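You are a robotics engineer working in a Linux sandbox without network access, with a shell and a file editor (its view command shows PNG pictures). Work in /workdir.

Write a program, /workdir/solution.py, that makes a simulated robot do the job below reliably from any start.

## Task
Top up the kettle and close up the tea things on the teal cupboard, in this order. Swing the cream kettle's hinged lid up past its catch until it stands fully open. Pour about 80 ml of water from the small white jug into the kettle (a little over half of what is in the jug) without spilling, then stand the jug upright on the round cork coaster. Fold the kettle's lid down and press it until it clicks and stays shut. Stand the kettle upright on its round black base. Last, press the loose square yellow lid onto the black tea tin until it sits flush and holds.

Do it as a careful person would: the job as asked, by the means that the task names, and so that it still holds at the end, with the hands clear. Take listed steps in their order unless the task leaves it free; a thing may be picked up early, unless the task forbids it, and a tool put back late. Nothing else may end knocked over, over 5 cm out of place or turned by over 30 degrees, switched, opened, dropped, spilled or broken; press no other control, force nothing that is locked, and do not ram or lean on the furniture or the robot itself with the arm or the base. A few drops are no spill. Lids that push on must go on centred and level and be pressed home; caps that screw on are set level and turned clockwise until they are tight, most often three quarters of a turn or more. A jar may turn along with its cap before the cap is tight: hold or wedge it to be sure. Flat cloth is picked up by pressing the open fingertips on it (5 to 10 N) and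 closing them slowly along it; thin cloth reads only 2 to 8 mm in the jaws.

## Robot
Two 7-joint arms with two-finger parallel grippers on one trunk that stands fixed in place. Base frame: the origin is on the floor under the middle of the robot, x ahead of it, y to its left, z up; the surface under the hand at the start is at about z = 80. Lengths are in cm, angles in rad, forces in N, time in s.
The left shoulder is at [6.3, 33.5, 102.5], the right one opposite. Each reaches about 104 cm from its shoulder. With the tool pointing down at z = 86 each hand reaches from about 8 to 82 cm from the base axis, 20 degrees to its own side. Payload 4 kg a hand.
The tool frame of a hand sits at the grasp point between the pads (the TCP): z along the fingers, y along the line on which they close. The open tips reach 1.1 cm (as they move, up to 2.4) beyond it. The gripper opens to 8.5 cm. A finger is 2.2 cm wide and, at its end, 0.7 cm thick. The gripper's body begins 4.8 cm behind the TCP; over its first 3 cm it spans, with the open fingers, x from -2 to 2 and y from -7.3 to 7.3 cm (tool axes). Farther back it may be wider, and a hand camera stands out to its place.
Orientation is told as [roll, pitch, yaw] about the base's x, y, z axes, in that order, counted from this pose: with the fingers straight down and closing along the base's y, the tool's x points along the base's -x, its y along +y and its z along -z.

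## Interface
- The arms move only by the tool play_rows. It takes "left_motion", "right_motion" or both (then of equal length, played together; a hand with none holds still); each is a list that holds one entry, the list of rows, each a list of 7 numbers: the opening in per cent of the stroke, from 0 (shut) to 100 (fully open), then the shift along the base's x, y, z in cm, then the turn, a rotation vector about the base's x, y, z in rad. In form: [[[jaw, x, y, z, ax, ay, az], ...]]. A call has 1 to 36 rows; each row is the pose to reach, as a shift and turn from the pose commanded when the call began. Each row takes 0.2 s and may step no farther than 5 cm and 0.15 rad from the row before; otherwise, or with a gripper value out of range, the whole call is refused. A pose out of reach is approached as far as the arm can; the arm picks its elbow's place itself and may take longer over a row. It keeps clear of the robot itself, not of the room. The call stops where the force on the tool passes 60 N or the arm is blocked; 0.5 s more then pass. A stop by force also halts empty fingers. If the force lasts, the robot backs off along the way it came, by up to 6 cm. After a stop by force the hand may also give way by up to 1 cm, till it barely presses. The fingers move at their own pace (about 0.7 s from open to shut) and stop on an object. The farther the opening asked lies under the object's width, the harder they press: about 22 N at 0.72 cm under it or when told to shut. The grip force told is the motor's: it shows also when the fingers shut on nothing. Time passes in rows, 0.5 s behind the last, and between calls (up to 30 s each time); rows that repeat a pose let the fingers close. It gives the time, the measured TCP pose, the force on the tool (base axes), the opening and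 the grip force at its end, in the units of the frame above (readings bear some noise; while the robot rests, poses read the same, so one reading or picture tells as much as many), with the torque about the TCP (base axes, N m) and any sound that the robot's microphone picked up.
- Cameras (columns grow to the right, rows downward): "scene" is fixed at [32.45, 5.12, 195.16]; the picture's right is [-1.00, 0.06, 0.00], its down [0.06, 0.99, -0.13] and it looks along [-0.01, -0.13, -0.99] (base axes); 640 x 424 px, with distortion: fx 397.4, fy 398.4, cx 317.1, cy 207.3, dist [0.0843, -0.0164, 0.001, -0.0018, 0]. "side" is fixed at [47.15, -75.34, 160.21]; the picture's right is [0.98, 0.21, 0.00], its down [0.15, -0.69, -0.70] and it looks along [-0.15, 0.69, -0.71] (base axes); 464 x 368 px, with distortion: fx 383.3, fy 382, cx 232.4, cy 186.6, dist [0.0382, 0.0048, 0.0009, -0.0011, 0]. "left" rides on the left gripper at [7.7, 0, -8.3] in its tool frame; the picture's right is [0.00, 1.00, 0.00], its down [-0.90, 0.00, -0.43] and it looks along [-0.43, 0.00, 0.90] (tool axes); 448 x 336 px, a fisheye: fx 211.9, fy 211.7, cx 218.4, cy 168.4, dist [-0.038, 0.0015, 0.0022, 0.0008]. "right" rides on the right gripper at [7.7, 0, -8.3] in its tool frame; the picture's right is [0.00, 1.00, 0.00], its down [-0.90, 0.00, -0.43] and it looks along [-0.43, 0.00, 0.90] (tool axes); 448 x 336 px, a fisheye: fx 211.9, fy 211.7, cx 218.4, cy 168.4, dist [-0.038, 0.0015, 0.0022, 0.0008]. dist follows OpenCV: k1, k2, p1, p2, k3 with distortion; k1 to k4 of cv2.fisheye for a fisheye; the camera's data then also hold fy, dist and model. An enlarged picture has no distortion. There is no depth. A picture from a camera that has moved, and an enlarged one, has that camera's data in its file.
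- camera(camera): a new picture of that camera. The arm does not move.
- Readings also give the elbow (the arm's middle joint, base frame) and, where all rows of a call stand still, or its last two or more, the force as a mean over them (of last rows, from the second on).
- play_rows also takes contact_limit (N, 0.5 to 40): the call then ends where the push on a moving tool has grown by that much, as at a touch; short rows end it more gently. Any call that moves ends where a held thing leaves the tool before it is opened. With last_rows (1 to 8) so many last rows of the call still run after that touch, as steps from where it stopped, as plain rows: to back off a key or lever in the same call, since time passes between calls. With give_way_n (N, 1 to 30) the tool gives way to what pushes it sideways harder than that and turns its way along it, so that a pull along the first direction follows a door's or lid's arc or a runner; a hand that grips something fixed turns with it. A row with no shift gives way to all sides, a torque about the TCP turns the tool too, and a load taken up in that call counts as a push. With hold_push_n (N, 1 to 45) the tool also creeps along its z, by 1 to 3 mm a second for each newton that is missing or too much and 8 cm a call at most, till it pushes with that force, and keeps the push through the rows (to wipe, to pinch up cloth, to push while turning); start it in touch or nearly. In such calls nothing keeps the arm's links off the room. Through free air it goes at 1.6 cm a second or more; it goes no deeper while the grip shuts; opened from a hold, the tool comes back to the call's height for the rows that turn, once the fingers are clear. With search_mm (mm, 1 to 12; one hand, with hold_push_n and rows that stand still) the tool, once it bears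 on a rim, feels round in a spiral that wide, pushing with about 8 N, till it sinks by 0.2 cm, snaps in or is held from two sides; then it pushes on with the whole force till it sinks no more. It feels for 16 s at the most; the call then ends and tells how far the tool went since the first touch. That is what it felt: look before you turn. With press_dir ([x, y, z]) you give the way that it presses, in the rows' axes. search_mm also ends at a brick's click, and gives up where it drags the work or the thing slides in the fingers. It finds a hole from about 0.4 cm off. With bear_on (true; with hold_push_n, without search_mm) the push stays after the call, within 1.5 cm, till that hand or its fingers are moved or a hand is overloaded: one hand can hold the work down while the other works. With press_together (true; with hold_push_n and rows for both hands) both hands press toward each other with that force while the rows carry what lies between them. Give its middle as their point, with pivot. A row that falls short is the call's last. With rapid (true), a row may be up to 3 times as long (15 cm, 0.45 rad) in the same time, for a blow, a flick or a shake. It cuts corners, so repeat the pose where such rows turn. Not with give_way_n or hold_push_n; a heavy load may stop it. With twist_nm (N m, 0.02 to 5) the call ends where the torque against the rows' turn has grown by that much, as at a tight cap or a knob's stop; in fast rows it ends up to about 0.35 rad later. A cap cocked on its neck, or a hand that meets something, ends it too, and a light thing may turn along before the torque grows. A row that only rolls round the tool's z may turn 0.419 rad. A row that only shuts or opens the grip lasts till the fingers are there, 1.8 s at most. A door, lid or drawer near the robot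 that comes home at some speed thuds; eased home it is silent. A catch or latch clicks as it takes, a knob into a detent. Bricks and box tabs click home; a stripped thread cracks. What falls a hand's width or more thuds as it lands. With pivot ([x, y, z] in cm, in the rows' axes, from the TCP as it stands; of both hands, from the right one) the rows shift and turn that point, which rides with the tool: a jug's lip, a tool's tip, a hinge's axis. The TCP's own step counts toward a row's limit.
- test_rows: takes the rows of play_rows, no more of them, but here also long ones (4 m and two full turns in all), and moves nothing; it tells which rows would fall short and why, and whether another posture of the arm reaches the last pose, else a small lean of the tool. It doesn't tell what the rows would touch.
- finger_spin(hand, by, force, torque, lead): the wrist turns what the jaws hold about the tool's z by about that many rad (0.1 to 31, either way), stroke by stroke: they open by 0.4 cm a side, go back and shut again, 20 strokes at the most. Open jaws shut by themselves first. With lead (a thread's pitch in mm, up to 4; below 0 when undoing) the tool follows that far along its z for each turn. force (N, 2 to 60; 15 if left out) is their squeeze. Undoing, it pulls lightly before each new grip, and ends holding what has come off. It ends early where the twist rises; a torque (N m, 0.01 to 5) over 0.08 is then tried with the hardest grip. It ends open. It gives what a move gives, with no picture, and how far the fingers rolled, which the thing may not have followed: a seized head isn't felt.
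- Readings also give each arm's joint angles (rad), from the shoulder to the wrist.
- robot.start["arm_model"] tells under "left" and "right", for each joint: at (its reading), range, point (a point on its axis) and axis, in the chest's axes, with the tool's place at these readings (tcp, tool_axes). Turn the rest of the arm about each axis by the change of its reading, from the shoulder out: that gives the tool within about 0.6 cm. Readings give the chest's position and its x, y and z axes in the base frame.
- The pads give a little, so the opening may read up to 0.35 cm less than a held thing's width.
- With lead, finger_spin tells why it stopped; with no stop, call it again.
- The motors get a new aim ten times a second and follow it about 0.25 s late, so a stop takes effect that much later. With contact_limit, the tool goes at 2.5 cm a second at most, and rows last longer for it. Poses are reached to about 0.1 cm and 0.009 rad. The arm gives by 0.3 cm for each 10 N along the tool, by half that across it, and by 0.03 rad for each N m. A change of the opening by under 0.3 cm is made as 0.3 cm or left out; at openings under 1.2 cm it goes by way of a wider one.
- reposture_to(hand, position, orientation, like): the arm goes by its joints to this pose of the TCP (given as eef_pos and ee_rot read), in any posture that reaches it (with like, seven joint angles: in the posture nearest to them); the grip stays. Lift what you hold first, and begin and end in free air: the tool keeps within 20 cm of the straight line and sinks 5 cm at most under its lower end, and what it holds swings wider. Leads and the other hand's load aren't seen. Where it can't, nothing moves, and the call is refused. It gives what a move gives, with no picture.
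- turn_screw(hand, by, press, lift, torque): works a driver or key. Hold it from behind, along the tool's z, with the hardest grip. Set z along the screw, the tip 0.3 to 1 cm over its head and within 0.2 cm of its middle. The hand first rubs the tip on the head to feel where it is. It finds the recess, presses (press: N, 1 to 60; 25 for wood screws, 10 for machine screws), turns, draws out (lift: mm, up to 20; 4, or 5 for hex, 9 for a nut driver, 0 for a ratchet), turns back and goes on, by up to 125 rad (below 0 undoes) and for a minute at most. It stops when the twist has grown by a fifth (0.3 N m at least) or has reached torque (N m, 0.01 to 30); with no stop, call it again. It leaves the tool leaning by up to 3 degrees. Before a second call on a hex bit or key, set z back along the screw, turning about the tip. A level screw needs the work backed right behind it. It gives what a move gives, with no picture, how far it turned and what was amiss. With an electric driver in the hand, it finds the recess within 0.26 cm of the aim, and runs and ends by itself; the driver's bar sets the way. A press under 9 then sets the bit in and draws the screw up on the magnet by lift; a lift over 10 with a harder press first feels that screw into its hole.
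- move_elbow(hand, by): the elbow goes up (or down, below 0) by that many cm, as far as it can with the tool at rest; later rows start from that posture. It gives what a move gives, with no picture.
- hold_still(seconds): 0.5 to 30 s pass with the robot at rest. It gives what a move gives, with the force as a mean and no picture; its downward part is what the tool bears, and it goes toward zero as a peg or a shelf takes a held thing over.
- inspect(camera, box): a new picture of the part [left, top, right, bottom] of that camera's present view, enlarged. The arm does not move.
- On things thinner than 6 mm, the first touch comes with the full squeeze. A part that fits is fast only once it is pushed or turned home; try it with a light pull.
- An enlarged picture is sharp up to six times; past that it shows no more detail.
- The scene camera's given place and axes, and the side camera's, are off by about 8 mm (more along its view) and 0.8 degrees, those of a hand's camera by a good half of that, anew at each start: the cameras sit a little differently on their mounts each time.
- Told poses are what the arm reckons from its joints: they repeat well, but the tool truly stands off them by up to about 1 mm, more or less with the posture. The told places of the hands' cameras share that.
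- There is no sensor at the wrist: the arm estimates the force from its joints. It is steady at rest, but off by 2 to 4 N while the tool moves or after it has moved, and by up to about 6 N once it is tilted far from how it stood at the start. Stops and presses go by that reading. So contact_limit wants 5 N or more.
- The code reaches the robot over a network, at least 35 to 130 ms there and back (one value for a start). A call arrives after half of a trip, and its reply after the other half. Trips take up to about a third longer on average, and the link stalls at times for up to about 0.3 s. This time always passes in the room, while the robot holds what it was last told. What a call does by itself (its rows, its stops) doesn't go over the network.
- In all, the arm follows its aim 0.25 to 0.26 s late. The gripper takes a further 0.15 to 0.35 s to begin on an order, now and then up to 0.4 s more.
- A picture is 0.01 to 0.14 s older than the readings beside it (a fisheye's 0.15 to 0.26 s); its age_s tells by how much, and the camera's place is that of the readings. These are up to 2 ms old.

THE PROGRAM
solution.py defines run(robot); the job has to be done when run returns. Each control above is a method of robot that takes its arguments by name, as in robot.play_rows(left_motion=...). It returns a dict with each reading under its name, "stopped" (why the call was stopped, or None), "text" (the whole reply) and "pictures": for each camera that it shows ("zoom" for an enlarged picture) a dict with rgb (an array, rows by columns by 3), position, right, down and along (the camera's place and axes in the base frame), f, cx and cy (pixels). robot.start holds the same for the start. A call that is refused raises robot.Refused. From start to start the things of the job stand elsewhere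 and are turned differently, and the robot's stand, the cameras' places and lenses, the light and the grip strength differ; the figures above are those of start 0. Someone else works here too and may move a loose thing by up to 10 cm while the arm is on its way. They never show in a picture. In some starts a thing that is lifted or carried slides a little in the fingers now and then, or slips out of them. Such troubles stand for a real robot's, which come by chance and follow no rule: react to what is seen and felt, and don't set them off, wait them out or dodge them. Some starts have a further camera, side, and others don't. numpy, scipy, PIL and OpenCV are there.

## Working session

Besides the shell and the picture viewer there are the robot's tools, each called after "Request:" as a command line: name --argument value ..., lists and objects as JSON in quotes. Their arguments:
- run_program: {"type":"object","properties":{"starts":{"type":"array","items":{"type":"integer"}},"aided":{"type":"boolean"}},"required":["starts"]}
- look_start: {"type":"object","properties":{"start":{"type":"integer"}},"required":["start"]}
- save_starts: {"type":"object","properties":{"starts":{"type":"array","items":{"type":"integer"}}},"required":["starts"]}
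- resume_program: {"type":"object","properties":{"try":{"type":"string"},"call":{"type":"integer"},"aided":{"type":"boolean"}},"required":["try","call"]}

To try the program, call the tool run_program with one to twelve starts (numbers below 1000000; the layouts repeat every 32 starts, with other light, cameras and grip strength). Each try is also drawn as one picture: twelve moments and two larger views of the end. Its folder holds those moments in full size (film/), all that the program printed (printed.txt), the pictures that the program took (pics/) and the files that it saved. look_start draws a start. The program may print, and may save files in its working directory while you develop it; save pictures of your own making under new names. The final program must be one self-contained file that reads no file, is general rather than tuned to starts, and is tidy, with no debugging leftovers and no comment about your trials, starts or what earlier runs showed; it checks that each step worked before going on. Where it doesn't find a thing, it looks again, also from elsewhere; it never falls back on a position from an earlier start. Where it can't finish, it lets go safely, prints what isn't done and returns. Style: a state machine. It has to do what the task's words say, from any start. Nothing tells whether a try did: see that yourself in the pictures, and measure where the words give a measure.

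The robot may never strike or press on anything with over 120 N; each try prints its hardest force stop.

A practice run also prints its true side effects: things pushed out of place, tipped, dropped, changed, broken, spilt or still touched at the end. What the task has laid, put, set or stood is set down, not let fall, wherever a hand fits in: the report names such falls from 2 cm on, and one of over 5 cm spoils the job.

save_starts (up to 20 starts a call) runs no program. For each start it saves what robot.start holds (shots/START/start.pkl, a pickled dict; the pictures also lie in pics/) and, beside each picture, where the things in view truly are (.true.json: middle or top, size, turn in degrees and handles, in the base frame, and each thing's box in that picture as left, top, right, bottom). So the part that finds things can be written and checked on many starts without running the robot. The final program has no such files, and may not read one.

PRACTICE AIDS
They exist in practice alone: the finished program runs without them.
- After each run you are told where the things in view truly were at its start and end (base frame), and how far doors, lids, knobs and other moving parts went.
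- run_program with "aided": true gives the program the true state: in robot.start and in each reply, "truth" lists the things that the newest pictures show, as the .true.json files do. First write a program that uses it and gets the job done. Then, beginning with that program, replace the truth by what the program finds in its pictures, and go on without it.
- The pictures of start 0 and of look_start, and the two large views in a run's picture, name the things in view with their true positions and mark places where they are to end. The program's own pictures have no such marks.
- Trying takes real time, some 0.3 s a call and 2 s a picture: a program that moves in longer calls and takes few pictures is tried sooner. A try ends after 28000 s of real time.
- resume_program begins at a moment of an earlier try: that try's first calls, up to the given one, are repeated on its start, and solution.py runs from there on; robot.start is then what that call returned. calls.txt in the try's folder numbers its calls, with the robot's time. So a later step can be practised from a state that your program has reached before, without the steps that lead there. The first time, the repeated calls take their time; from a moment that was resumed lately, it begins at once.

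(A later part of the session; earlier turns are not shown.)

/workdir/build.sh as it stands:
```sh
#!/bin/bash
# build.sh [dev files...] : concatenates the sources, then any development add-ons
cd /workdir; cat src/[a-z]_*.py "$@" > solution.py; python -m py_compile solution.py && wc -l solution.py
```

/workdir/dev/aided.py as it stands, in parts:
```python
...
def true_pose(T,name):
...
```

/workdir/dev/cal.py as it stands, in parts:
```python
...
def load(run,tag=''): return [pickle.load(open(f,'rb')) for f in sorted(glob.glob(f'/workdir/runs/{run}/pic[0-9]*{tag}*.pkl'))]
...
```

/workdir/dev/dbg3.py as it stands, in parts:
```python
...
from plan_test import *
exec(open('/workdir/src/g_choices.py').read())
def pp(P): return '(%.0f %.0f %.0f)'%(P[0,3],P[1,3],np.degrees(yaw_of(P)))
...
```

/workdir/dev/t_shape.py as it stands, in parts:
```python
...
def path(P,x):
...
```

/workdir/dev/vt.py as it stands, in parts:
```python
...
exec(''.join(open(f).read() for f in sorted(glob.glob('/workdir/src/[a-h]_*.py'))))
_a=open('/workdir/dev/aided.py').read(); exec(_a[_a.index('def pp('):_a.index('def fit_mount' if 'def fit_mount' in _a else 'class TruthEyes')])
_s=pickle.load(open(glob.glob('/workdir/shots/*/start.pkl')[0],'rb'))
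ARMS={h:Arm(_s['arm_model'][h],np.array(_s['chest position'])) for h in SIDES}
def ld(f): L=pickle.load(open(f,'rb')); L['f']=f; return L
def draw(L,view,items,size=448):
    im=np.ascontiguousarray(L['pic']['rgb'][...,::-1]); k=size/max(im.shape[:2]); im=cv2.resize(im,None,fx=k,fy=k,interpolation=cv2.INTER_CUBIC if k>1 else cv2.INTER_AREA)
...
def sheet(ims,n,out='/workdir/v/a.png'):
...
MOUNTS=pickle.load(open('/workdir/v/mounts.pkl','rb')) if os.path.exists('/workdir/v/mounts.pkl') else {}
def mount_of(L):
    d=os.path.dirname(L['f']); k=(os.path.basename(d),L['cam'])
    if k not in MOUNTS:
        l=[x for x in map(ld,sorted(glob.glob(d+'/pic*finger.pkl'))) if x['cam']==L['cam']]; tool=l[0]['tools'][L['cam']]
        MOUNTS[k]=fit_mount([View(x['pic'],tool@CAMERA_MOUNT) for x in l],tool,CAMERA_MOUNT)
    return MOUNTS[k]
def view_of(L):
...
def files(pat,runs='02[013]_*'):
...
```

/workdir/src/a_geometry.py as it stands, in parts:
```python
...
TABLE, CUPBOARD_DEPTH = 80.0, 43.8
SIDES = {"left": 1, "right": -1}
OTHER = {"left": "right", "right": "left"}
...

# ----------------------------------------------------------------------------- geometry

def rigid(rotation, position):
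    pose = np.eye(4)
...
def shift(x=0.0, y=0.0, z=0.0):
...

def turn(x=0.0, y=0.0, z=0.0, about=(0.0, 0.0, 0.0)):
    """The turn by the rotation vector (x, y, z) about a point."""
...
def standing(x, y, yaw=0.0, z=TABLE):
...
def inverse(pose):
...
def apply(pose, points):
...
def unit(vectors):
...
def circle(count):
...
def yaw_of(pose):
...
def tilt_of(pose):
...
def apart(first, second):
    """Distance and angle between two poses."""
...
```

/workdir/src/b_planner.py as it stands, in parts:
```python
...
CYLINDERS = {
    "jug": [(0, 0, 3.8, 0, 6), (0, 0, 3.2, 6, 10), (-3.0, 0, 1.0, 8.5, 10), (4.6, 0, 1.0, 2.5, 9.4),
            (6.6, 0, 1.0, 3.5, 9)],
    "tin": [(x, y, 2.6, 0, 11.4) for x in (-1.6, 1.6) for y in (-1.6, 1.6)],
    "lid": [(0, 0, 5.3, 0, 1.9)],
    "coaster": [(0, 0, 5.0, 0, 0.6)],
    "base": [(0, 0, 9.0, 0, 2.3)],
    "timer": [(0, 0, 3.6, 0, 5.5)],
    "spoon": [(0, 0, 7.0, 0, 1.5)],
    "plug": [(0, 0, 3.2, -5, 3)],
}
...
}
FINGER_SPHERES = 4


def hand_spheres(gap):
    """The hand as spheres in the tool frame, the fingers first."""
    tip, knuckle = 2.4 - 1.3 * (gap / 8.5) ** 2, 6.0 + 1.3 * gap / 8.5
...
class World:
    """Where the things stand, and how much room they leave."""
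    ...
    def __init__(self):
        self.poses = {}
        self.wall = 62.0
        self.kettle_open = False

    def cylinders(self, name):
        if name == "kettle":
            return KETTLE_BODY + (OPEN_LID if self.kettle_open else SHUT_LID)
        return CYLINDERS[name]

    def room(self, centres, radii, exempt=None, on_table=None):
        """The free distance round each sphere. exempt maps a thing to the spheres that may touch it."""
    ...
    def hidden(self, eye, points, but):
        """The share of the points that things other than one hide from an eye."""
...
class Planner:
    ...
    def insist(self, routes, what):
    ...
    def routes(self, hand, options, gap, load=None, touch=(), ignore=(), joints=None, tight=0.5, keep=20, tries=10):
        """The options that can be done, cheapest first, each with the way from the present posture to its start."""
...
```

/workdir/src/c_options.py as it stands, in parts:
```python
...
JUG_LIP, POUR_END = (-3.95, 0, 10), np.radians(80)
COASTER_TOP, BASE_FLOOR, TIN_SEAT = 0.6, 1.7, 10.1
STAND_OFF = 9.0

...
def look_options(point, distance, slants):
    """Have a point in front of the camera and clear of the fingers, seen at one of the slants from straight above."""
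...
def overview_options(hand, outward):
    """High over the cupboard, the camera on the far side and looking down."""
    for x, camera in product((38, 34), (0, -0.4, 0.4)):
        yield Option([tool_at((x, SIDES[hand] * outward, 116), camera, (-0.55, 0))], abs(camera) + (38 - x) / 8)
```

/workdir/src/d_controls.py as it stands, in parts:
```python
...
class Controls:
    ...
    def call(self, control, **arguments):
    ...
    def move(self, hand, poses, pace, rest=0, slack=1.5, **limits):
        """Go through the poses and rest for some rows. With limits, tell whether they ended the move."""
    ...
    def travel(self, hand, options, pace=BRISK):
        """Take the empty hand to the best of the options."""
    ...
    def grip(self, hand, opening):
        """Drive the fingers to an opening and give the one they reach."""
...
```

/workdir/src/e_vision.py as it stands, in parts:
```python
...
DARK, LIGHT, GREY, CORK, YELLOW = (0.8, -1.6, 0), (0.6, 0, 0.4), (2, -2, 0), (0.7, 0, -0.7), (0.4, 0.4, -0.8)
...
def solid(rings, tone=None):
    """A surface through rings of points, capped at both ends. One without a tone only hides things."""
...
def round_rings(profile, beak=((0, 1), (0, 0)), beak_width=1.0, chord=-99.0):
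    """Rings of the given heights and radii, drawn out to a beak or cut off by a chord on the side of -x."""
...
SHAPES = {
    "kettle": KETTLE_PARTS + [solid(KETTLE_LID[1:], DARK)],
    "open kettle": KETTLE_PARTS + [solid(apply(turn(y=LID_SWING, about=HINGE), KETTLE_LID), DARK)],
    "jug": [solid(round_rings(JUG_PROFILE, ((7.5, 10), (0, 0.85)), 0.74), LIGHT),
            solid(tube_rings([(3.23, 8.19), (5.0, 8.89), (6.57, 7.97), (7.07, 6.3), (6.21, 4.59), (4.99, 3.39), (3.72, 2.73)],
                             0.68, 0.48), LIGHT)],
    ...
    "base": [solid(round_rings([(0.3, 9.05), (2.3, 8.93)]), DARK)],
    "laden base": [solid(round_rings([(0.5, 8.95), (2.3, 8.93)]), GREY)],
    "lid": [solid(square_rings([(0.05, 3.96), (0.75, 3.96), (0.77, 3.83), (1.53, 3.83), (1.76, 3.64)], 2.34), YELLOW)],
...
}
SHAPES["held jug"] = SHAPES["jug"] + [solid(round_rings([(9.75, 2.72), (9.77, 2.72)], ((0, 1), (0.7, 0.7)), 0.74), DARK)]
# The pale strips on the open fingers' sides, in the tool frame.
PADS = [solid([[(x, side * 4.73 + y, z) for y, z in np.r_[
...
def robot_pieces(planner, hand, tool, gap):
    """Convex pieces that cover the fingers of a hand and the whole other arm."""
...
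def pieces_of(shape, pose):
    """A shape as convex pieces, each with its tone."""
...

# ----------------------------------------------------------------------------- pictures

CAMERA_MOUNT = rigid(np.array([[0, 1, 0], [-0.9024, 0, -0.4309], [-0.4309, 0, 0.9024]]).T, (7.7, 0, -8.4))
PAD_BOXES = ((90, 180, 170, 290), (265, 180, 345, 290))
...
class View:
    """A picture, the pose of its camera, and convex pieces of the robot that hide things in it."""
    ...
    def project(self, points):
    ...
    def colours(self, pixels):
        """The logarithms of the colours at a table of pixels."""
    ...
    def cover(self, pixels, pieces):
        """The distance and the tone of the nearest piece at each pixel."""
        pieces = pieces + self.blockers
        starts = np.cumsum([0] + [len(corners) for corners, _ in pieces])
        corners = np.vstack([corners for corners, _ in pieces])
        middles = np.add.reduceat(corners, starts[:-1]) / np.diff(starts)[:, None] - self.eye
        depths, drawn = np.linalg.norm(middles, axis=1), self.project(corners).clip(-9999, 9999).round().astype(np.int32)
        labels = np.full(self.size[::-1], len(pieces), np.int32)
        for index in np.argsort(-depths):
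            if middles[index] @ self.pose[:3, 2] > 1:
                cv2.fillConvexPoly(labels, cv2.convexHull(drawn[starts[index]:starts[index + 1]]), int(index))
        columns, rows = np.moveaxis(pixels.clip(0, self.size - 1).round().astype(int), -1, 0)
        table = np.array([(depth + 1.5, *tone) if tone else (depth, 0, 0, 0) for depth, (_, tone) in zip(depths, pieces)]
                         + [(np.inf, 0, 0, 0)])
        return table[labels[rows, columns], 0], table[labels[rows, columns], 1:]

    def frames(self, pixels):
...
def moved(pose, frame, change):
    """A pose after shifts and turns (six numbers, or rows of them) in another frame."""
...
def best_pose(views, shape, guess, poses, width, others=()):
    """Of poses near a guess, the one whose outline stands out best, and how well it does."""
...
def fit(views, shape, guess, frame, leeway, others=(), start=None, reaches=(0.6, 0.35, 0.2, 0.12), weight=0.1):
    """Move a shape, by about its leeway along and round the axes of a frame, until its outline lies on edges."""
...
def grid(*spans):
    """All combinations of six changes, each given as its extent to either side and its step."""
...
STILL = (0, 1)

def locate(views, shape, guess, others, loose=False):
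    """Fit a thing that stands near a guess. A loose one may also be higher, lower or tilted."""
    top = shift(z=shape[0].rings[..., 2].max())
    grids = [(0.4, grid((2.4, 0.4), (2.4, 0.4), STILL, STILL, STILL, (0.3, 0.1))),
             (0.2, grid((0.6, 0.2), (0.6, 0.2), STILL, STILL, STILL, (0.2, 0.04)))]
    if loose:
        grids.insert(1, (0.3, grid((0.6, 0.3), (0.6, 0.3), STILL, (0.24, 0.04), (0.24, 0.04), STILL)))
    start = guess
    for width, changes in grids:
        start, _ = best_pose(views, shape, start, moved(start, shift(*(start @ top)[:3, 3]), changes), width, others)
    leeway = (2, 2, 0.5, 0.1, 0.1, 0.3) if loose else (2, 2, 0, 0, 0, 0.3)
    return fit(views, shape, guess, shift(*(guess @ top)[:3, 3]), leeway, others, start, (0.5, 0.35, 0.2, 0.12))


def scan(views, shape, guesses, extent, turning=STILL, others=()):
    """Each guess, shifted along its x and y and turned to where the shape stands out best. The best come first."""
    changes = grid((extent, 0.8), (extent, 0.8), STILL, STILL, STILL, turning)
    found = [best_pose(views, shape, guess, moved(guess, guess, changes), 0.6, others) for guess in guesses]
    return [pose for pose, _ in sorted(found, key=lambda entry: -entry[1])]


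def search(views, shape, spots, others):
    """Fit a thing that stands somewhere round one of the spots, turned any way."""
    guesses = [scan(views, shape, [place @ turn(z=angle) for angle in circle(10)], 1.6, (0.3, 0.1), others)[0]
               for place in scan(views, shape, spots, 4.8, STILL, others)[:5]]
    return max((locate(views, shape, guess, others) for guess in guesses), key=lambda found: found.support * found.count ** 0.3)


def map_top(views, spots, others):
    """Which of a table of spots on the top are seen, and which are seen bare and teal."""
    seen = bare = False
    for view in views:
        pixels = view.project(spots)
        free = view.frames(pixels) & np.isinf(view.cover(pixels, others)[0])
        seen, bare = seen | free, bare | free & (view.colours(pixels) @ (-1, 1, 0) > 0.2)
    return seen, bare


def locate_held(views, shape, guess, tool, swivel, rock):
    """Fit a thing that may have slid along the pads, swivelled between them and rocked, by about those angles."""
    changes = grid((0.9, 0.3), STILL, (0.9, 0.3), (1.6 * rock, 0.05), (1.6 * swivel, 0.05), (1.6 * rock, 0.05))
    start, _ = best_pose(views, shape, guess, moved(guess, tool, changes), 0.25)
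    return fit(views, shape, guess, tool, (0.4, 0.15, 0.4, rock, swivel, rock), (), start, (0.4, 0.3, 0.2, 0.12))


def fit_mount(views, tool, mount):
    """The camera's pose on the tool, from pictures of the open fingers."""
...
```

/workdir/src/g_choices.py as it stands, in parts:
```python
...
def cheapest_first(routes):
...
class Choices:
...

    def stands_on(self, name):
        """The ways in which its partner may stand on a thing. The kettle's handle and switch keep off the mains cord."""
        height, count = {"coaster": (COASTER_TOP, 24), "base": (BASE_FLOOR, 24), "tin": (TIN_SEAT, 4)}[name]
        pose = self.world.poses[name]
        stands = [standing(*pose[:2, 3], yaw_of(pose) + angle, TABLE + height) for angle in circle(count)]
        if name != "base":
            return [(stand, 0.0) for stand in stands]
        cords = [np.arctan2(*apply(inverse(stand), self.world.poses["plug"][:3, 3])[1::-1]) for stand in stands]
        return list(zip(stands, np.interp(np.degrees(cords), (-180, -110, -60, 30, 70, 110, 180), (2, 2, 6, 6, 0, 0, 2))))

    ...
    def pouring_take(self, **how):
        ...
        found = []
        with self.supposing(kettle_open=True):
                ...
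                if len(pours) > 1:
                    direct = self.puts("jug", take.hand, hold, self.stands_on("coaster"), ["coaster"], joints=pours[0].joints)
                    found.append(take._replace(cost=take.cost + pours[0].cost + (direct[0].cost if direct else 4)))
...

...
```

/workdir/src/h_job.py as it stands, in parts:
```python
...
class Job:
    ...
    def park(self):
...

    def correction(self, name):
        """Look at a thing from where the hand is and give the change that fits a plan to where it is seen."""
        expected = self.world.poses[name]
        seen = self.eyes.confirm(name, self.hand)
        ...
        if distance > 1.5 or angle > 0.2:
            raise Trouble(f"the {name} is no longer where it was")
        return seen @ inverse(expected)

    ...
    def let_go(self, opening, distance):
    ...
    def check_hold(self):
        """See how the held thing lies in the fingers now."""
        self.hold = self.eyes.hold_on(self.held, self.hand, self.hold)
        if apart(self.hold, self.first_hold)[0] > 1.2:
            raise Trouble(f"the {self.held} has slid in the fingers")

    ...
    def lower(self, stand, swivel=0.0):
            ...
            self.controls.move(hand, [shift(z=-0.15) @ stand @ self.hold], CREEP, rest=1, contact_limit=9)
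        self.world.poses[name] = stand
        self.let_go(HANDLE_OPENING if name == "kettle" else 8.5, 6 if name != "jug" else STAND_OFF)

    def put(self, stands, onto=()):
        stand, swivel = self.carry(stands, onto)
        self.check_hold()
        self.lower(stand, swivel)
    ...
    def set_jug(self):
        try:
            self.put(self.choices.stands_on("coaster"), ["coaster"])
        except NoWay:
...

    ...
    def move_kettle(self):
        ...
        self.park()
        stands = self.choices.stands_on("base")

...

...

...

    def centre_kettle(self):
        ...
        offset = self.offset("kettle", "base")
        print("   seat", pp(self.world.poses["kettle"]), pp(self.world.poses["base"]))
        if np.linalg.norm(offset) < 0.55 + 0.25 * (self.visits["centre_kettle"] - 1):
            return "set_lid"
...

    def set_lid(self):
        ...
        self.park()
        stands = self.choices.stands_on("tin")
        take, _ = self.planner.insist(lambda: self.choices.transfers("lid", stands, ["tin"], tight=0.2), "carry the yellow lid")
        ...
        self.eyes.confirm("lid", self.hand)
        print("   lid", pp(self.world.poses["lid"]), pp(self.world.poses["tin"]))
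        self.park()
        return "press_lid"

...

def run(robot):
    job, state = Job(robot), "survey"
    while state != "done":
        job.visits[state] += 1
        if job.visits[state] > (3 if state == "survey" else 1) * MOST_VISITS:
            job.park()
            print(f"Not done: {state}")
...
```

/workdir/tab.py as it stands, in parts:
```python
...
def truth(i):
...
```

```bash
cd /workdir; export OMP_NUM_THREADS=1; python - <<'E'
s=open('src/e_vision.py').read()
old=s[s.index('def locate(views'):s.index('def scan(')]
new='''def leeway_of(shape, pose, length, angle):
    """The frame in which a standing thing may be off, and by how much. One raised on another may lean too."""
    frame = shift(*apply(pose, (0, 0, shape[0].rings[..., 2].max())))
    raised, turns = pose[2, 3] > TABLE + 1, np.ptp(np.linalg.norm(shape[0].rings[-1], axis=1)) > 0.01
    return frame, np.array([length, length, raised * length / 4, raised * angle / 3, raised * angle / 3, turns * angle])


def locate(views, shape, guess, others):
    """Fit a thing that stands near a guess."""
    frame, leeway = leeway_of(shape, guess, 2.0, 0.3)
    start = guess
    for width, changes in ((0.4, grid((2.4, 0.4), (2.4, 0.4), STILL, STILL, STILL, (leeway[5], 0.1))),
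                           (0.3, grid((0.6, 0.3), (0.6, 0.3), STILL, *[(1.6 * leeway[3], 0.04)] * 2, STILL)),
                           (0.2, grid((0.6, 0.2), (0.6, 0.2), STILL, STILL, STILL, (0.6 * leeway[5], 0.04)))):
        start, _ = best_pose(views, shape, start, moved(start, leeway_of(shape, start, 0, 0)[0], changes), width, others)
    return fit(views, shape, guess, frame, leeway, others, start, (0.5, 0.35, 0.2, 0.12))


def relocate(views, shape, guess, others):
    """Fit a thing that has most likely stayed where it was."""
    stayed = fit(views, shape, guess, *leeway_of(shape, guess, 0.25, 0.04), others, reaches=(0.4, 0.3, 0.2, 0.12))
    strayed = locate(views, shape, guess, others)
    return strayed if strayed.support > stayed.support + 0.15 else stayed


'''
s=s.replace(old,new)
s=s.replace('''SHAPES["held jug"] = SHAPES["jug"] + [solid(round_rings([(9.75, 2.72), (9.77, 2.72)], ((0, 1), (0.7, 0.7)), 0.74), DARK)]\n''','')
open('src/e_vision.py','w').write(s)

s=open('src/b_planner.py').read()
s=s.replace('''    "timer": [(0, 0, 3.6, 0, 5.5)],
    "spoon": [(0, 0, 7.0, 0, 1.5)],
''','')
s=s.replace('''        self.kettle_open = False

    def cylinders''','''        self.kettle_open = False
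        self.clutter = []

    def cylinders''')
s=s.replace('''        return CYLINDERS[name]
''','''        return self.clutter if name == "clutter" else CYLINDERS[name]

    def bears(self, name):
        """Whether the thing that belongs on this one stands on it."""
        return any(under == name and top in self.poses and self.poses[top][2, 3] > TABLE + 0.3 for top, (under, _) in SEATS.items())
''')
s=s.replace('''FINGER_SPHERES = 4
''','''FINGER_SPHERES = 4

# What each thing is to stand on in the end, and how high above the top that is.
SEATS = {"jug": ("coaster", 0.6), "kettle": ("base", 1.7), "lid": ("tin", 10.1)}
''')
open('src/b_planner.py','w').write(s)
s=open('src/c_options.py').read()
s=s.replace("COASTER_TOP, BASE_FLOOR, TIN_SEAT = 0.6, 1.7, 10.1\n","")
open('src/c_options.py','w').write(s)
s=open('src/g_choices.py').read()
old=s[s.index('    def stands_on'):s.index('        cords =')]
new='''    def seats(self, name):
        """The ways in which a thing may stand on its seat. The kettle's handle and switch keep off the mains cord."""
        under, height = SEATS[name]
        pose = self.world.poses[under]
        stands = [standing(*pose[:2, 3], yaw_of(pose) + angle, TABLE + height) for angle in circle(4 if name == "lid" else 24)]
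        if name != "kettle":
            return [(stand, 0.0) for stand in stands]
'''
s=s.replace(old,new).replace('self.stands_on("coaster")','self.seats("jug")')
open('src/g_choices.py','w').write(s)
s=open('src/h_job.py').read()
s=s.replace('stands_on("coaster")','seats("jug")').replace('stands_on("base")','seats("kettle")').replace('stands_on("tin")','seats("lid")')
open('src/h_job.py','w').write(s)
s=open('src/a_geometry.py').read()
s=s.replace('''

# ----------------------------------------------------------------------------- geometry''','''

class Unseen(Trouble):
    """A thing is not seen where it should be."""


# ----------------------------------------------------------------------------- geometry''')
open('src/a_geometry.py','w').write(s)
E
cat > src/f_eyes.py <<'E'
# ----------------------------------------------------------------------------- looking

# For each thing: the point to look at, the radius round it that has to be seen, and from how far.
SIGHTS = {"kettle": ((2.5, 0, 18), 8, 28), "jug": ((1.8, 0, 7), 4.5, 23), "coaster": ((0, 0, 0.6), 4, 25),
          "base": ((0, 0, 2), 6.5, 28), "tin": ((0, 0, 11), 4, 19), "lid": ((0, 0, 1.5), 4, 20)}
FROM_ABOVE, ASLANT = ((0, 0), (0.2, 0.6), (0.4, 1.8), (0.6, 4)), ((0.55, 0), (0.45, 1))
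# By about how much each thing may swivel between the pads and rock.
PLAY = {"kettle": (0.22, 0.015), "jug": (0.1, 0.09), "lid": (0.08, 0.015)}
LEAST_SUPPORT, LEAST_POINTS = 0.35, 22


class Eyes:
    """Finds and measures the things with the hands' cameras."""

    def __init__(self, world, planner, controls):
        self.world, self.planner, self.controls = world, planner, controls
        self.mounts = {hand: CAMERA_MOUNT for hand in SIDES}
        self.lenses, self.last_view = {}, None

    def shape(self, name):
        if name == "kettle" and self.world.kettle_open:
            return SHAPES["open kettle"]
        return SHAPES["laden base" if name == "base" and self.world.bears("base") else name]

    def others(self, name=None):
        return [piece for other in SIGHTS if other != name and other in self.world.poses
                for piece in pieces_of(self.shape(other), self.world.poses[other])]

    def view(self, hand, picture):
        tool = self.controls.pose(hand)
        return View(picture, tool @ self.mounts[hand], robot_pieces(self.planner, hand, tool, self.controls.gap(hand)))

    def picture(self, hand):
        self.lenses[hand] = self.controls.call("camera", camera=hand)["pictures"][hand]
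        return self.view(hand, self.lenses[hand])

    def enlarge(self, hand, box):
        return self.controls.call("inspect", camera=hand, box=[int(edge) for edge in box])["pictures"]["zoom"]

    def close_up(self, hand, name, margin):
        """An enlarged picture of what a hand's camera can see of a thing, or None if that is too little."""
        whole, pose = self.view(hand, self.lenses[hand]), self.world.poses[name]
        points = apply(pose, whole.outline(self.shape(name), pose, self.others(name))[0])
        if len(points) < LEAST_POINTS:
            return None
        pixels = whole.project(points)
        margins = margin * whole.focal / np.linalg.norm(points - whole.eye, axis=1, keepdims=True)
        low, high = (pixels - margins).min(axis=0), (pixels + margins).max(axis=0)
        reach = np.clip((high - low).max() / 2, 25, 150)
        middle = np.clip((low + high) / 2, reach, whole.size - reach)
        self.last_view = self.view(hand, self.enlarge(hand, np.r_[middle - reach, middle + reach]))
        return self.last_view

    def calibrate(self, hand):
        """Find how the camera sits on its mount from where it sees the pads of the open fingers."""
        tool = self.controls.pose(hand)
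        views = [self.view(hand, self.enlarge(hand, box)) for box in PAD_BOXES]
        for view in views:
            view.blockers = [piece for piece in view.blockers[-1:]]
        self.mounts[hand] = fit_mount(views, tool, self.mounts[hand])

    def survey(self):
        """Look over the whole top, from further places if need be, and note where everything stands."""
        for hand in SIDES:
            self.controls.park(hand)
            if hand not in self.lenses:
                self.calibrate(hand)
        for outward in (10, 24, -2):
            views = []
            for hand in SIDES:
                self.controls.travel(hand, overview_options(hand, outward))
                views.append(self.picture(hand))
                self.controls.park(hand)
                views.append(self.picture(hand))
            missing = self.take_stock(views)
            if not missing:
                return
        raise Unseen(f"the {missing} cannot be found")

    def take_stock(self, views):
        """Find the cupboard's top and what stands on it. Gives the name of a thing that is missing, if any is."""
        xs, ys = np.arange(10, 100, 0.5), np.arange(-70, 70, 0.5)
        spots = np.stack(np.meshgrid(xs, ys, [TABLE], indexing="ij"), axis=-1)[:, :, 0]
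        bare = map_top(views, spots, [])[1]
        across = bare.sum(axis=0) > 30
        if across.sum() < 60:
            return "cupboard"
        wall = self.world.wall = 1.7 + np.median([xs[np.flatnonzero(column)[-1]] for column in bare.T[across]])
        first, last = ys[across][[0, -1]]
        places = [standing(x, y) for x in np.arange(wall - CUPBOARD_DEPTH + 4, wall, 9) for y in np.arange(first + 6, last, 9)]
        for name in ("kettle", "base", "lid", "coaster", "tin", "jug"):
            if not self.find(name, views, places):
                return name
        sockets = [shift(wall, y, z) @ turn(y=-np.pi / 2) for y in np.arange(first - 9, last + 10, 9) for z in (90, 99)]
        self.world.poses["plug"] = shift(*scan(views, SHAPES["plug"], sockets, 4.8, STILL, self.others())[0][:3, 3])

        self.world.poses.pop("clutter", None)
        seen, bare = map_top(views, spots, self.others())
        inside = (abs(spots[..., 0] - wall + CUPBOARD_DEPTH / 2) < CUPBOARD_DEPTH / 2 - 3) & (ys > first + 1) & (ys < last - 1)
        self.world.clutter = cylinders_over(spots, seen & ~bare & inside & (self.world.room(spots + (0, 0, 0.3), 0.0, None, True) > 1.5))
        if self.world.clutter:
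            self.world.poses["clutter"] = standing(0, 0)
        return None

    def find(self, name, views, places):
        """Search for a thing on the top and on its seat, and tell whether it was found."""
        poses, others = self.world.poses, self.others(name)
        if name == "tin" and self.world.bears("tin"):
            poses["tin"] = standing(*poses["lid"][:2, 3], yaw_of(poses["lid"]))
            return True
        under, height = SEATS.get(name, (None, 0))
        seat = [standing(*poses[under][:2, 3], 0, TABLE + height)] if under in poses else []
        found = max((search(views, self.shape(name), spots, others) for spots in (places, seat) if spots), key=merit)
        found = self.with_lid_checked(name, views, found)
        if found.support > LEAST_SUPPORT:
            poses[name] = self.settled(name, found.pose)
        return found.support > LEAST_SUPPORT

    def with_lid_checked(self, name, views, found):
        """For the kettle, the better fit of the two with its lid open and shut."""
        if name == "kettle":
            guess = found.pose if found.support > LEAST_SUPPORT else self.world.poses.get(name, found.pose)
            rival = locate(views, SHAPES["kettle" if self.world.kettle_open else "open kettle"], guess, self.others(name))
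            if rival.support > max(found.support, LEAST_SUPPORT) + 0.1:
                self.world.kettle_open, found = not self.world.kettle_open, rival
        return found

    def settled(self, name, pose):
        """The jug's pose at the height of what it stands on."""
        if name != "jug":
            return pose
        on_coaster = np.linalg.norm((pose - self.world.poses["coaster"])[:2, 3]) < 5
        return standing(*pose[:2, 3], yaw_of(pose), TABLE + on_coaster * SEATS["jug"][1])

    def study(self, name, hand=None, slants=FROM_ABOVE):
        """Go where a thing is seen well and measure it. Gives the hand that looked."""
        point, radius, distance = SIGHTS[name]
        point = apply(self.world.poses[name], point)
        outline = point + radius * np.c_[np.cos(circle(6)), np.sin(circle(6)), np.zeros(6)]
        options = [option._replace(cost=option.cost + 12 * self.world.hidden(
            apply(option.poses[0], CAMERA_MOUNT[:3, 3]), outline, [name])) for option in look_options(point, distance, slants)]
        route = self.planner.insist(lambda: cheapest_first(
            route for hand in ([hand] if hand else SIDES)
            for route in self.planner.routes(hand, options, 8.5, tight=1.5, keep=40, tries=5)), f"look at the {name}")
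        self.controls.openings[route.hand] = 8.5
        self.controls.move(route.hand, route.way, BRISK, rest=2)
        view = self.close_up(route.hand, name, 2.5)
        if not view:
            raise Unseen(f"the {name} is hidden")
        found = self.with_lid_checked(name, [view], locate([view], self.shape(name), self.world.poses[name], self.others(name)))
        self.accept(name, found)
        return route.hand

    def accept(self, name, found):
        if found.support < LEAST_SUPPORT:
            raise Unseen(f"the {name} is no longer where it was")
        self.world.poses[name] = self.settled(name, found.pose)

    def confirm(self, name, hand):
        """Measure a thing from where a hand is, or else check from the other hand that it has not been moved."""
        for eye in (hand, OTHER[hand]):
            view, guess = self.close_up(eye, name, 2.0), self.world.poses[name]
            if view:
                found = (relocate if eye == hand else locate)([view], self.shape(name), guess, self.others(name))
                self.accept(name, found._replace(pose=guess) if eye != hand and apart(guess, found.pose)[0] < 1.0 else found)
                break
        return self.world.poses[name]

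    def hold_on(self, name, hand):
        """The tool's pose in the frame of the thing that it holds."""
        tool, view = self.controls.pose(hand), self.close_up(hand, name, 1.5)
        if view:
            found = locate_held([view], self.shape(name), self.world.poses[name], tool, *PLAY[name])
            if found.support < 0.6 * LEAST_SUPPORT:
                raise Unseen(f"the {name} does not lie in the fingers as it should")
            self.world.poses[name] = found.pose
        return inverse(self.world.poses[name]) @ tool


E
python - <<'E'
s=open('/workdir/src/e_vision.py').read()
s=s.replace('''    return max((locate(views, shape, guess, others) for guess in guesses), key=lambda found: found.support * found.count ** 0.3)
''','''    return max((locate(views, shape, guess, others) for guess in guesses), key=merit)
''')
s=s.replace('''def search(views''','''def merit(found):
    return found.support * found.count ** 0.3


def search(views''')
s=s.replace('''def locate_held(''','''def cylinders_over(spots, taken):
    """Cylinders that cover the spots taken by unknown things, which count as about as high as they are wide."""
    depths, cylinders = 0.5 * cv2.distanceTransform(taken.astype(np.uint8), cv2.DIST_L2, 3), []
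    while depths.max() > 0.6 and len(cylinders) < 16:
        depth, spot = depths.max(), spots[np.unravel_index(depths.argmax(), depths.shape)]
        cylinders.append((*spot[:2], depth + 0.8, 0, min(2 * depth, 6)))
        depths[np.linalg.norm(spots - spot, axis=-1) < depth + 0.8] = 0
    return cylinders


def locate_held(''')
s=s.replace("        pieces = pieces + self.blockers\n","        pieces = list(pieces) + self.blockers\n")
open('/workdir/src/e_vision.py','w').write(s)
s=open('/workdir/src/f_eyes.py').read()
s=s.replace('''        views = [self.view(hand, self.enlarge(hand, box)) for box in PAD_BOXES]
        for view in views:
            view.blockers = [piece for piece in view.blockers[-1:]]
''','''        views = [View(self.enlarge(hand, box), tool @ self.mounts[hand]) for box in PAD_BOXES]
''')
open('/workdir/src/f_eyes.py','w').write(s)
s=open('/workdir/src/h_job.py').read()
s=s.replace('''        self.hold = self.eyes.hold_on(self.held, self.hand, self.hold)
''','''        self.track()
        self.hold = self.eyes.hold_on(self.held, self.hand)
''')
s=s.replace('''    def correction(self, name):
        """Look at a thing from where the hand is and give the change that fits a plan to where it is seen."""
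''','''    def track(self):
        if self.held:
            self.world.poses[self.held] = self.controls.pose(self.hand) @ inverse(self.hold)

    def correction(self, name):
        """Look at a thing from where the hand is and give the change that fits a plan to where it is seen."""
        self.track()
''')
open('/workdir/src/h_job.py','w').write(s)
E
cat > dev/t_stock.py <<'E'
exec(open('/workdir/dev/vt.py').read())
runs=sorted(set(os.path.dirname(f) for f in files('survey')))[int(sys.argv[1])::int(sys.argv[2])]
for r in runs:
    Ls=[ld(f) for f in files('survey',os.path.basename(r))[:4]]; V=[view_of(L) for L in Ls]; T=dict(ld(files('scene',os.path.basename(r))[0])['truth']); t0=time.time()
    W=World(); E=Eyes(W,None,None); out='%s %s w%.1f'%(r[-11:],E.take_stock(V),W.wall)
    for n in('kettle','base','lid','coaster','tin','jug'):
        P=true_pose(T,n); F=W.poses[n]; a=np.degrees(yaw_of(inverse(P)@F)); a=(a+45)%90-45 if n in('lid','tin') else 0 if n in('base','coaster') else a
        out+=' %s %.1f/%.0f'%(n[:3],np.linalg.norm((F-P)[:3,3]),a)
    print(out,W.kettle_open,[tuple(np.round([c[0],c[1],c[4]]).astype(int).tolist()) for c in W.clutter],'%.0fs'%(time.time()-t0),flush=True)
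E
python dev/t_stock.py 0 4 > v/o1.txt & python dev/t_stock.py 1 4 > v/o2.txt; wait; cat v/o1.txt v/o2.txt
```

```text
020_start35 None w68.2 ket 0.2/0 bas 0.3/0 lid 0.4/-1 coa 0.3/0 tin 0.1/1 jug 0.1/1 False [(40, 38, 2), (58, 40, 2)] 13s
021_start66 None w68.2 ket 0.2/0 bas 0.6/0 lid 0.5/1 coa 0.4/0 tin 0.3/2 jug 0.1/-1 False [(40, 38, 2), (58, 40, 2)] 13s
021_start71 None w73.2 ket 0.2/0 bas 0.4/0 lid 0.4/0 coa 0.2/0 tin 0.3/0 jug 0.1/0 False [(64, 34, 3)] 13s
023_start66 None w68.2 ket 0.2/0 bas 0.6/0 lid 0.5/-0 coa 0.4/0 tin 0.2/-3 jug 0.2/-1 False [(40, 38, 2), (58, 40, 2), (60, 41, 2)] 13s
023_start74 None w68.2 ket 0.1/0 bas 0.6/0 lid 0.4/2 coa 0.2/0 tin 0.0/1 jug 0.2/1 False [(40, 34, 1)] 14s
023_start85 None w68.2 ket 0.0/1 bas 0.5/0 lid 0.4/-1 coa 0.2/0 tin 0.3/-2 jug 0.2/2 False [(60, 40, 4), (62, 36, 2), (62, 38, 1)] 14s
020_start41 None w73.2 ket 0.2/0 bas 0.4/0 lid 0.5/1 coa 0.4/0 tin 0.5/-7 jug 0.2/0 False [(44, 34, 2), (63, 36, 1)] 13s
021_start68 None w68.2 ket 0.1/-1 bas 0.4/0 lid 0.4/1 coa 0.3/0 tin 0.2/-1 jug 0.1/-1 False [(58, 34, 3), (40, 34, 2)] 13s
021_start74 None w68.2 ket 0.1/-0 bas 0.6/0 lid 0.4/0 coa 0.2/0 tin 0.4/0 jug 0.2/0 False [] 13s
023_start67 None w68.2 ket 0.2/-0 bas 0.3/0 lid 0.4/0 coa 0.1/0 tin 0.1/1 jug 0.1/0 False [(40, 38, 1)] 13s
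023_start76 None w82.7 ket 0.2/-0 bas 0.4/0 lid 0.5/-1 coa 0.2/0 tin 0.1/-0 jug 0.2/0 False [(75, 46, 4), (54, 44, 2), (56, 44, 2), (72, 44, 1)] 15s
023_start88 None w68.2 ket 0.1/-0 bas 0.4/0 lid 0.4/0 coa 0.3/0 tin 0.4/-1 jug 0.1/-0 False [(58, 46, 4), (40, 44, 2), (61, 46, 1)] 13s
```

```bash
cd /workdir; export OMP_NUM_THREADS=1; cat > dev/x1.py <<'E'
exec(open('/workdir/dev/vt.py').read())
ims=[]
for r in('021_start74','021_start66','023_start67'):
    Ls=[ld(f) for f in files('survey',r)[:4]]; V=[view_of(L) for L in Ls]
    xs,ys=np.arange(70,22,-.2),np.arange(52,15,-.2); spots=np.stack(np.meshgrid(xs,ys,[TABLE],indexing='ij'),-1)[:,:,0]
    for v in V[:3]:
        c=v.colours(v.project(spots)); ims.append((np.exp(c)-12).clip(0,255).astype(np.uint8)[...,::-1]); ims.append(cv2.applyColorMap(((c@(-1,1,0))*300).clip(0,255).astype(np.uint8),cv2.COLORMAP_JET))
sheet(ims,6)
E
python dev/x1.py
```

```text
(no output)
```

View /workdir/v/a.png

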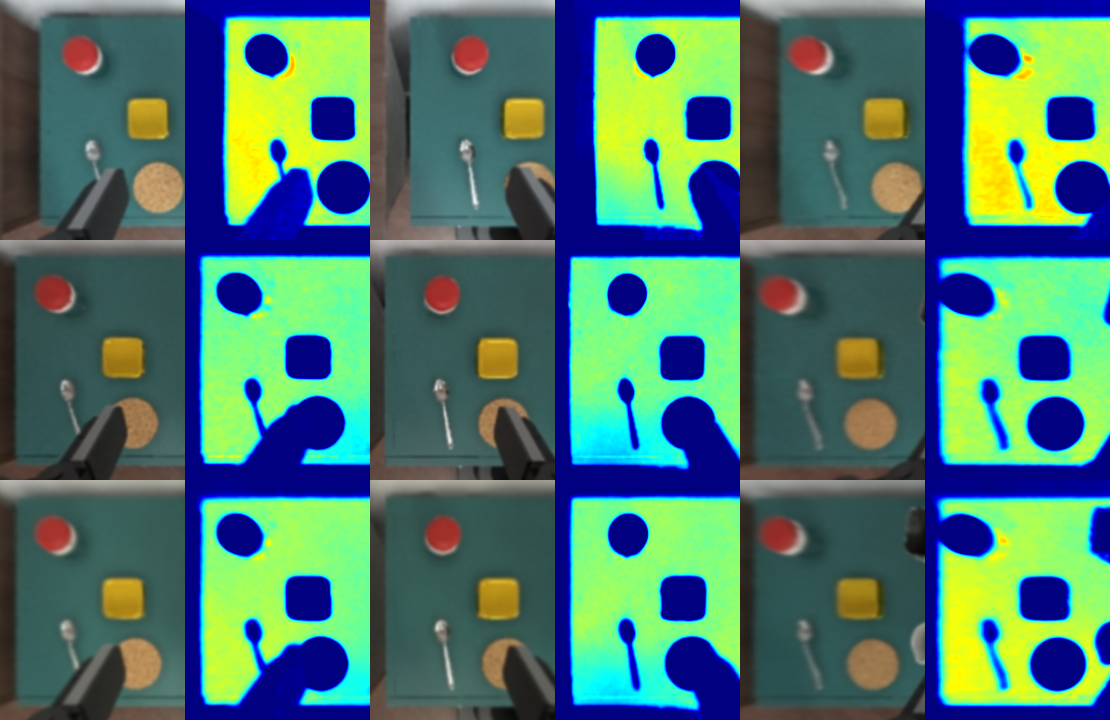

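```bash
cd /workdir; export OMP_NUM_THREADS=1; python - <<'E'
s=open('/workdir/src/e_vision.py').read()
old=s[s.index('def map_top'):s.index('def cylinders_over')]
new='''def teal_share(views, spots, others):
    """For a table of spots on the top, the share of the views that show teal there. Steep views count most."""
    seen = teal = 1e-9
    for view in views:
        pixels = view.project(spots)
        weights = view.frames(pixels) * np.isinf(view.cover(pixels, others)[0]) * unit(view.eye - spots)[..., 2] ** 3
        seen, teal = seen + weights, teal + weights * (view.colours(pixels) @ (-1, 1, 0) > 0.2)
    return np.where(seen > 0.01, teal / seen, np.nan)


'''
s=s.replace(old,new)
open('/workdir/src/e_vision.py','w').write(s)
s=open('/workdir/src/f_eyes.py').read()
s=s.replace("bare = map_top(views, spots, [])[1]","bare = teal_share(views, spots, []) > 0.1")
s=s.replace('''        seen, bare = map_top(views, spots, self.others())
''','')
s=s.replace('''        self.world.clutter = cylinders_over(spots, seen & ~bare & inside & (self.world.room(spots + (0, 0, 0.3), 0.0, None, True) > 1.5))
''','''        unexplained = inside & (self.world.room(spots + (0, 0, 0.3), 0.0, on_table=True) > 1.5)
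        self.world.clutter = cylinders_over(spots, unexplained & (teal_share(views, spots, self.others()) < 0.4))
''')
open('/workdir/src/f_eyes.py','w').write(s)
E
python dev/t_stock.py 0 4 > v/o1.txt & python dev/t_stock.py 3 4 > v/o2.txt; wait; cat v/o1.txt v/o2.txt | sed 's/ket.*False//'
```

```text
020_start35 None w68.2  [(58, 39, 4), (61, 40, 3), (39, 38, 2), (30, 36, 1), (41, 38, 1)] 12s
021_start66 None w68.2  [(58, 39, 5), (40, 38, 3), (29, 36, 2), (32, 36, 2), (62, 40, 2)] 13s
021_start71 None w73.2  [(64, 34, 5), (44, 33, 3), (37, 32, 1), (68, 34, 1)] 14s
023_start66 None w68.2  [(58, 39, 5), (40, 38, 3), (30, 36, 2), (32, 36, 2), (62, 40, 2)] 14s
023_start74 None w68.2  [(58, 34, 4), (61, 34, 3), (40, 33, 2), (33, 32, 1)] 14s
023_start85 None w68.2  [(59, 39, 5), (40, 38, 3), (62, 36, 2), (29, 36, 1), (32, 36, 1), (62, 38, 1)] 15s
021_start65 None w68.2  [(59, 40, 5), (39, 38, 2), (41, 38, 2), (29, 36, 1), (32, 36, 1)] 12s
021_start70 None w68.2  [(58, 39, 5), (61, 40, 2), (30, 36, 2), (38, 38, 2), (40, 38, 2)] 12s
021_start76 None w82.7  [(74, 44, 5), (78, 45, 3), (56, 44, 3)] 14s
023_start72 None w68.2  [(58, 34, 5), (40, 33, 3), (32, 32, 2), (36, 32, 2), (62, 34, 2), (34, 32, 1)] 13s
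023_start82 None w73.2  [(64, 40, 5), (61, 40, 2), (44, 38, 2), (46, 38, 2)] 15s
```

```bash
cd /workdir; export OMP_NUM_THREADS=1; sed -i 's/cylinders.append((\*spot\[:2\], depth + 0.8, 0, min(2 \* depth, 6)))/cylinders.append((*spot[:2], depth + 1.3, 0, min(2 * depth, 6)))/' src/e_vision.py
cp dev/aided.py dev/aided_old.py
cat > dev/spy.py <<'E'


# development spy: saves pictures and states, and compares with the truth where there is any
import pickle, time, sys, copy
np.set_printoptions(precision=2,suppress=True,linewidth=200)
def pp(P): return '(%.1f %.1f %.1f y%.0f t%.0f)'%(P[0,3],P[1,3],P[2,3],np.degrees(yaw_of(P)),np.degrees(tilt_of(P)))
NAMES=dict(kettle=('kettle',(3.1,0,9.8)),jug=('milk jug',(1.8,0,5)),coaster=('coaster',(0,0,.3)),base=('kettle base',(0,0,1.13)),tin=('tea tin',(0,0,5.63)),lid=('lid',(0,0,.9)),timer=('kitchen timer',(0,0,1.7)),spoon=('teaspoon',(0,0,.7)),plug=('kettle plug',(0,0,0)))
def true_pose(T,name):
    n,c=NAMES[name]
    if name=='base' and 'electric kettle base' in T: return standing(*T['electric kettle base']['top'][:2])
    if n not in T: return None
    t=T[n]; P=shift(*t['centre'])@turn(z=np.radians(t['yaw']) if name not in('coaster','base','plug') else 0)
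    if name=='kettle': P=P@turn(y=-np.radians(t['tilt']))
    return P@shift(*-np.array(c))
#END_TRUTH
LOG=open('log.txt','w')
def log(*a): print(*a,file=LOG,flush=True)
PlainEyes,PlainJob,plain_run=Eyes,Job,run
class Eyes(PlainEyes):
    def __init__(s,world,planner,controls):
        super().__init__(world,planner,controls); s.c=controls; s.truth={t['name']:t for t in controls.robot.start.get('truth') or []}; s.n=0; s.calls=0; s.fresh=set()
        call=controls.call
        def spy(control,**a):
            s.calls+=1; r=call(control,**a)
            if r.get('truth'): s.fresh={t['name'] for t in r['truth']}; s.truth.update({t['name']:t for t in r['truth']})
            for l in r['text'].split('\n'):
                if not l.startswith(('left_','right_','chest','time_s','truth')) and 'joints allow' not in l and 'so far' not in l and control not in('camera','inspect') and l.strip(): log('     ~',s.calls,l[:170])
            if control in('camera','inspect'):
                s.pic=(a['camera'],list(r['pictures'].values())[0]); f=sys._getframe(1); names=[]; name=''
                while f: names.append(f.f_code.co_name); name=name or (f.f_locals.get('name') if f.f_code.co_name=='close_up' else ''); f=f.f_back
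                s.tag=next((t for k,t in(('calibrate','finger'),('hold_on','held_'+name),('water','water'),('correction','correction_'+name),('confirm','confirm_'+name),('study','study_'+name),('survey','survey')) if k in names),'other'); s.keep(s.tag,guess=s.world.poses.get(name))
            return r
        controls.call=spy
    def keep(s,tag,**more):
        cam,p=s.pic
        pickle.dump(dict(cam=cam,pic=p,tag=tag,tools={h:s.c.pose(h) for h in SIDES},gap={h:s.c.gap(h) for h in SIDES},joints=dict(s.planner.joints),truth=dict(s.truth),poses=dict(s.world.poses),open=s.world.kettle_open,state=s.job.state,mount=s.mounts.get(cam),**more),open('pic%03d_%s.pkl'%(s.n,tag),'wb')); s.n+=1
    def versus(s,name,P,more=''):
        T=true_pose(s.truth,name); out=''
        if T is not None:
            c=NAMES[name][1]; d=apply(P,c)-apply(T,c); a=np.degrees(yaw_of(inverse(T)@P)); a=(a+45)%90-45 if name in('lid','tin') else 0 if name in('base','coaster') else a; tt=s.truth.get(NAMES[name][0],{}).get('tilt',0)
            out='err %s y%.0f true tilt %d'%(d,a,tt)+(' !!' if np.linalg.norm(d[:2])>.5 or abs(a)>4 or abs(np.degrees(tilt_of(P))-tt)>3 else '')
        log('   %03d'%(s.n-1),s.pic[0][0],s.tag,pp(P),more,out)
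    def accept(s,name,found): s.versus(name,found.pose,'s%.2f/%d'%found[1:]); super().accept(name,found)
    def hold_on(s,name,hand):
        g=s.world.poses[name]; h=super().hold_on(name,hand); d,a=apart(g,s.world.poses[name]); s.versus(name,s.world.poses[name],'moved %.1f/%.0f gap %.2f'%(d,np.degrees(a),s.c.gap(hand))); return h
STATES=[n for n in vars(PlainJob) if list(vars(PlainJob)).index(n)>=list(vars(PlainJob)).index('survey') and callable(vars(PlainJob)[n])]
class Job(PlainJob):
    def __init__(s,robot):
        super().__init__(robot); s.eyes.job=s; globals()['JOB']=s; s.state=None
        for n in STATES:
            def w(f=getattr(s,n),n=n):
                s.state=n; log('%s call %d t%.0f'%(n,s.eyes.calls,s.controls.readings['time_s']))
                pickle.dump(dict(state=n,job={k:v for k,v in vars(s).items() if k not in STATES+['world','planner','controls','choices','eyes']},world=vars(s.world),mounts=s.eyes.mounts,lenses=s.eyes.lenses,openings=s.controls.openings,heard=s.controls.heard,readings={k:v for k,v in s.controls.readings.items() if k!='pictures'},truth=s.eyes.truth),open('state%03d.pkl'%s.eyes.calls,'wb'))
                try: return f()
                except Trouble as t: log('  TROUBLE',t); raise
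            setattr(s,n,w)
def restore(robot,path):
    S=pickle.load(open(path,'rb')); robot.start={**S['readings'],**robot.start}; job=Job(robot)
    vars(job).update(S['job']); vars(job.world).update(S['world']); job.eyes.mounts,job.eyes.lenses,job.eyes.truth=S['mounts'],S['lenses'],S['truth']; job.controls.openings,job.controls.heard=S['openings'],S['heard']
    for h in SIDES: job.planner.joints[h]=np.array(robot.start[h+'_joint angles'])
    return job,S['state']
E
python - <<'E'
s=open('/workdir/dev/vt.py').read()
s=s.replace("""_a=open('/workdir/dev/aided.py').read(); exec(_a[_a.index('def pp('):_a.index('def fit_mount' if 'def fit_mount' in _a else 'class TruthEyes')])""","""_a=open('/workdir/dev/spy.py').read(); exec(_a[_a.index('def pp('):_a.index('#END_TRUTH')])""")
s=s.replace("def mount_of(L):\n","def mount_of(L):\n    if L.get('mount') is not None: return L['mount']\n")
open('/workdir/dev/vt.py','w').write(s)
s=open('/workdir/src/h_job.py').read()
s=s.replace('''        print("   seat", pp(self.world.poses["kettle"]), pp(self.world.poses["base"]))\n''','').replace('''        print("   lid", pp(self.world.poses["lid"]), pp(self.world.poses["tin"]))\n''','')
s=s.replace('''def run(robot):
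    job, state = Job(robot), "survey"
    while''','''def run(robot):
    work(Job(robot), "survey")


def work(job, state):
    while''')
s=s.replace('''        self.world.poses[name] = stand
        self.let_go(HANDLE''','''        self.world.poses[name] = stand
        if name == "jug" and tilt_of(self.hold) > 0.7:
            # The finger under the handle needs the room that it had when it went in.
            self.controls.grip(hand, 7.7)
            self.controls.move(hand, [stand @ self.first_hold], CREEP)
        self.let_go(HANDLE''')
s=s.replace('''HANDLE_OPENING if name == "kettle" else 8.5, 6 if''','''HANDLE_OPENING if name == "kettle" else 8.2 if name == "jug" and tilt_of(self.hold) > 0.7 else 8.5, 6 if''')
s=s.rstrip('\n')+'\n'
open('/workdir/src/h_job.py','w').write(s)
E
./build.sh dev/spy.py
```

```text
1695 solution.py
```

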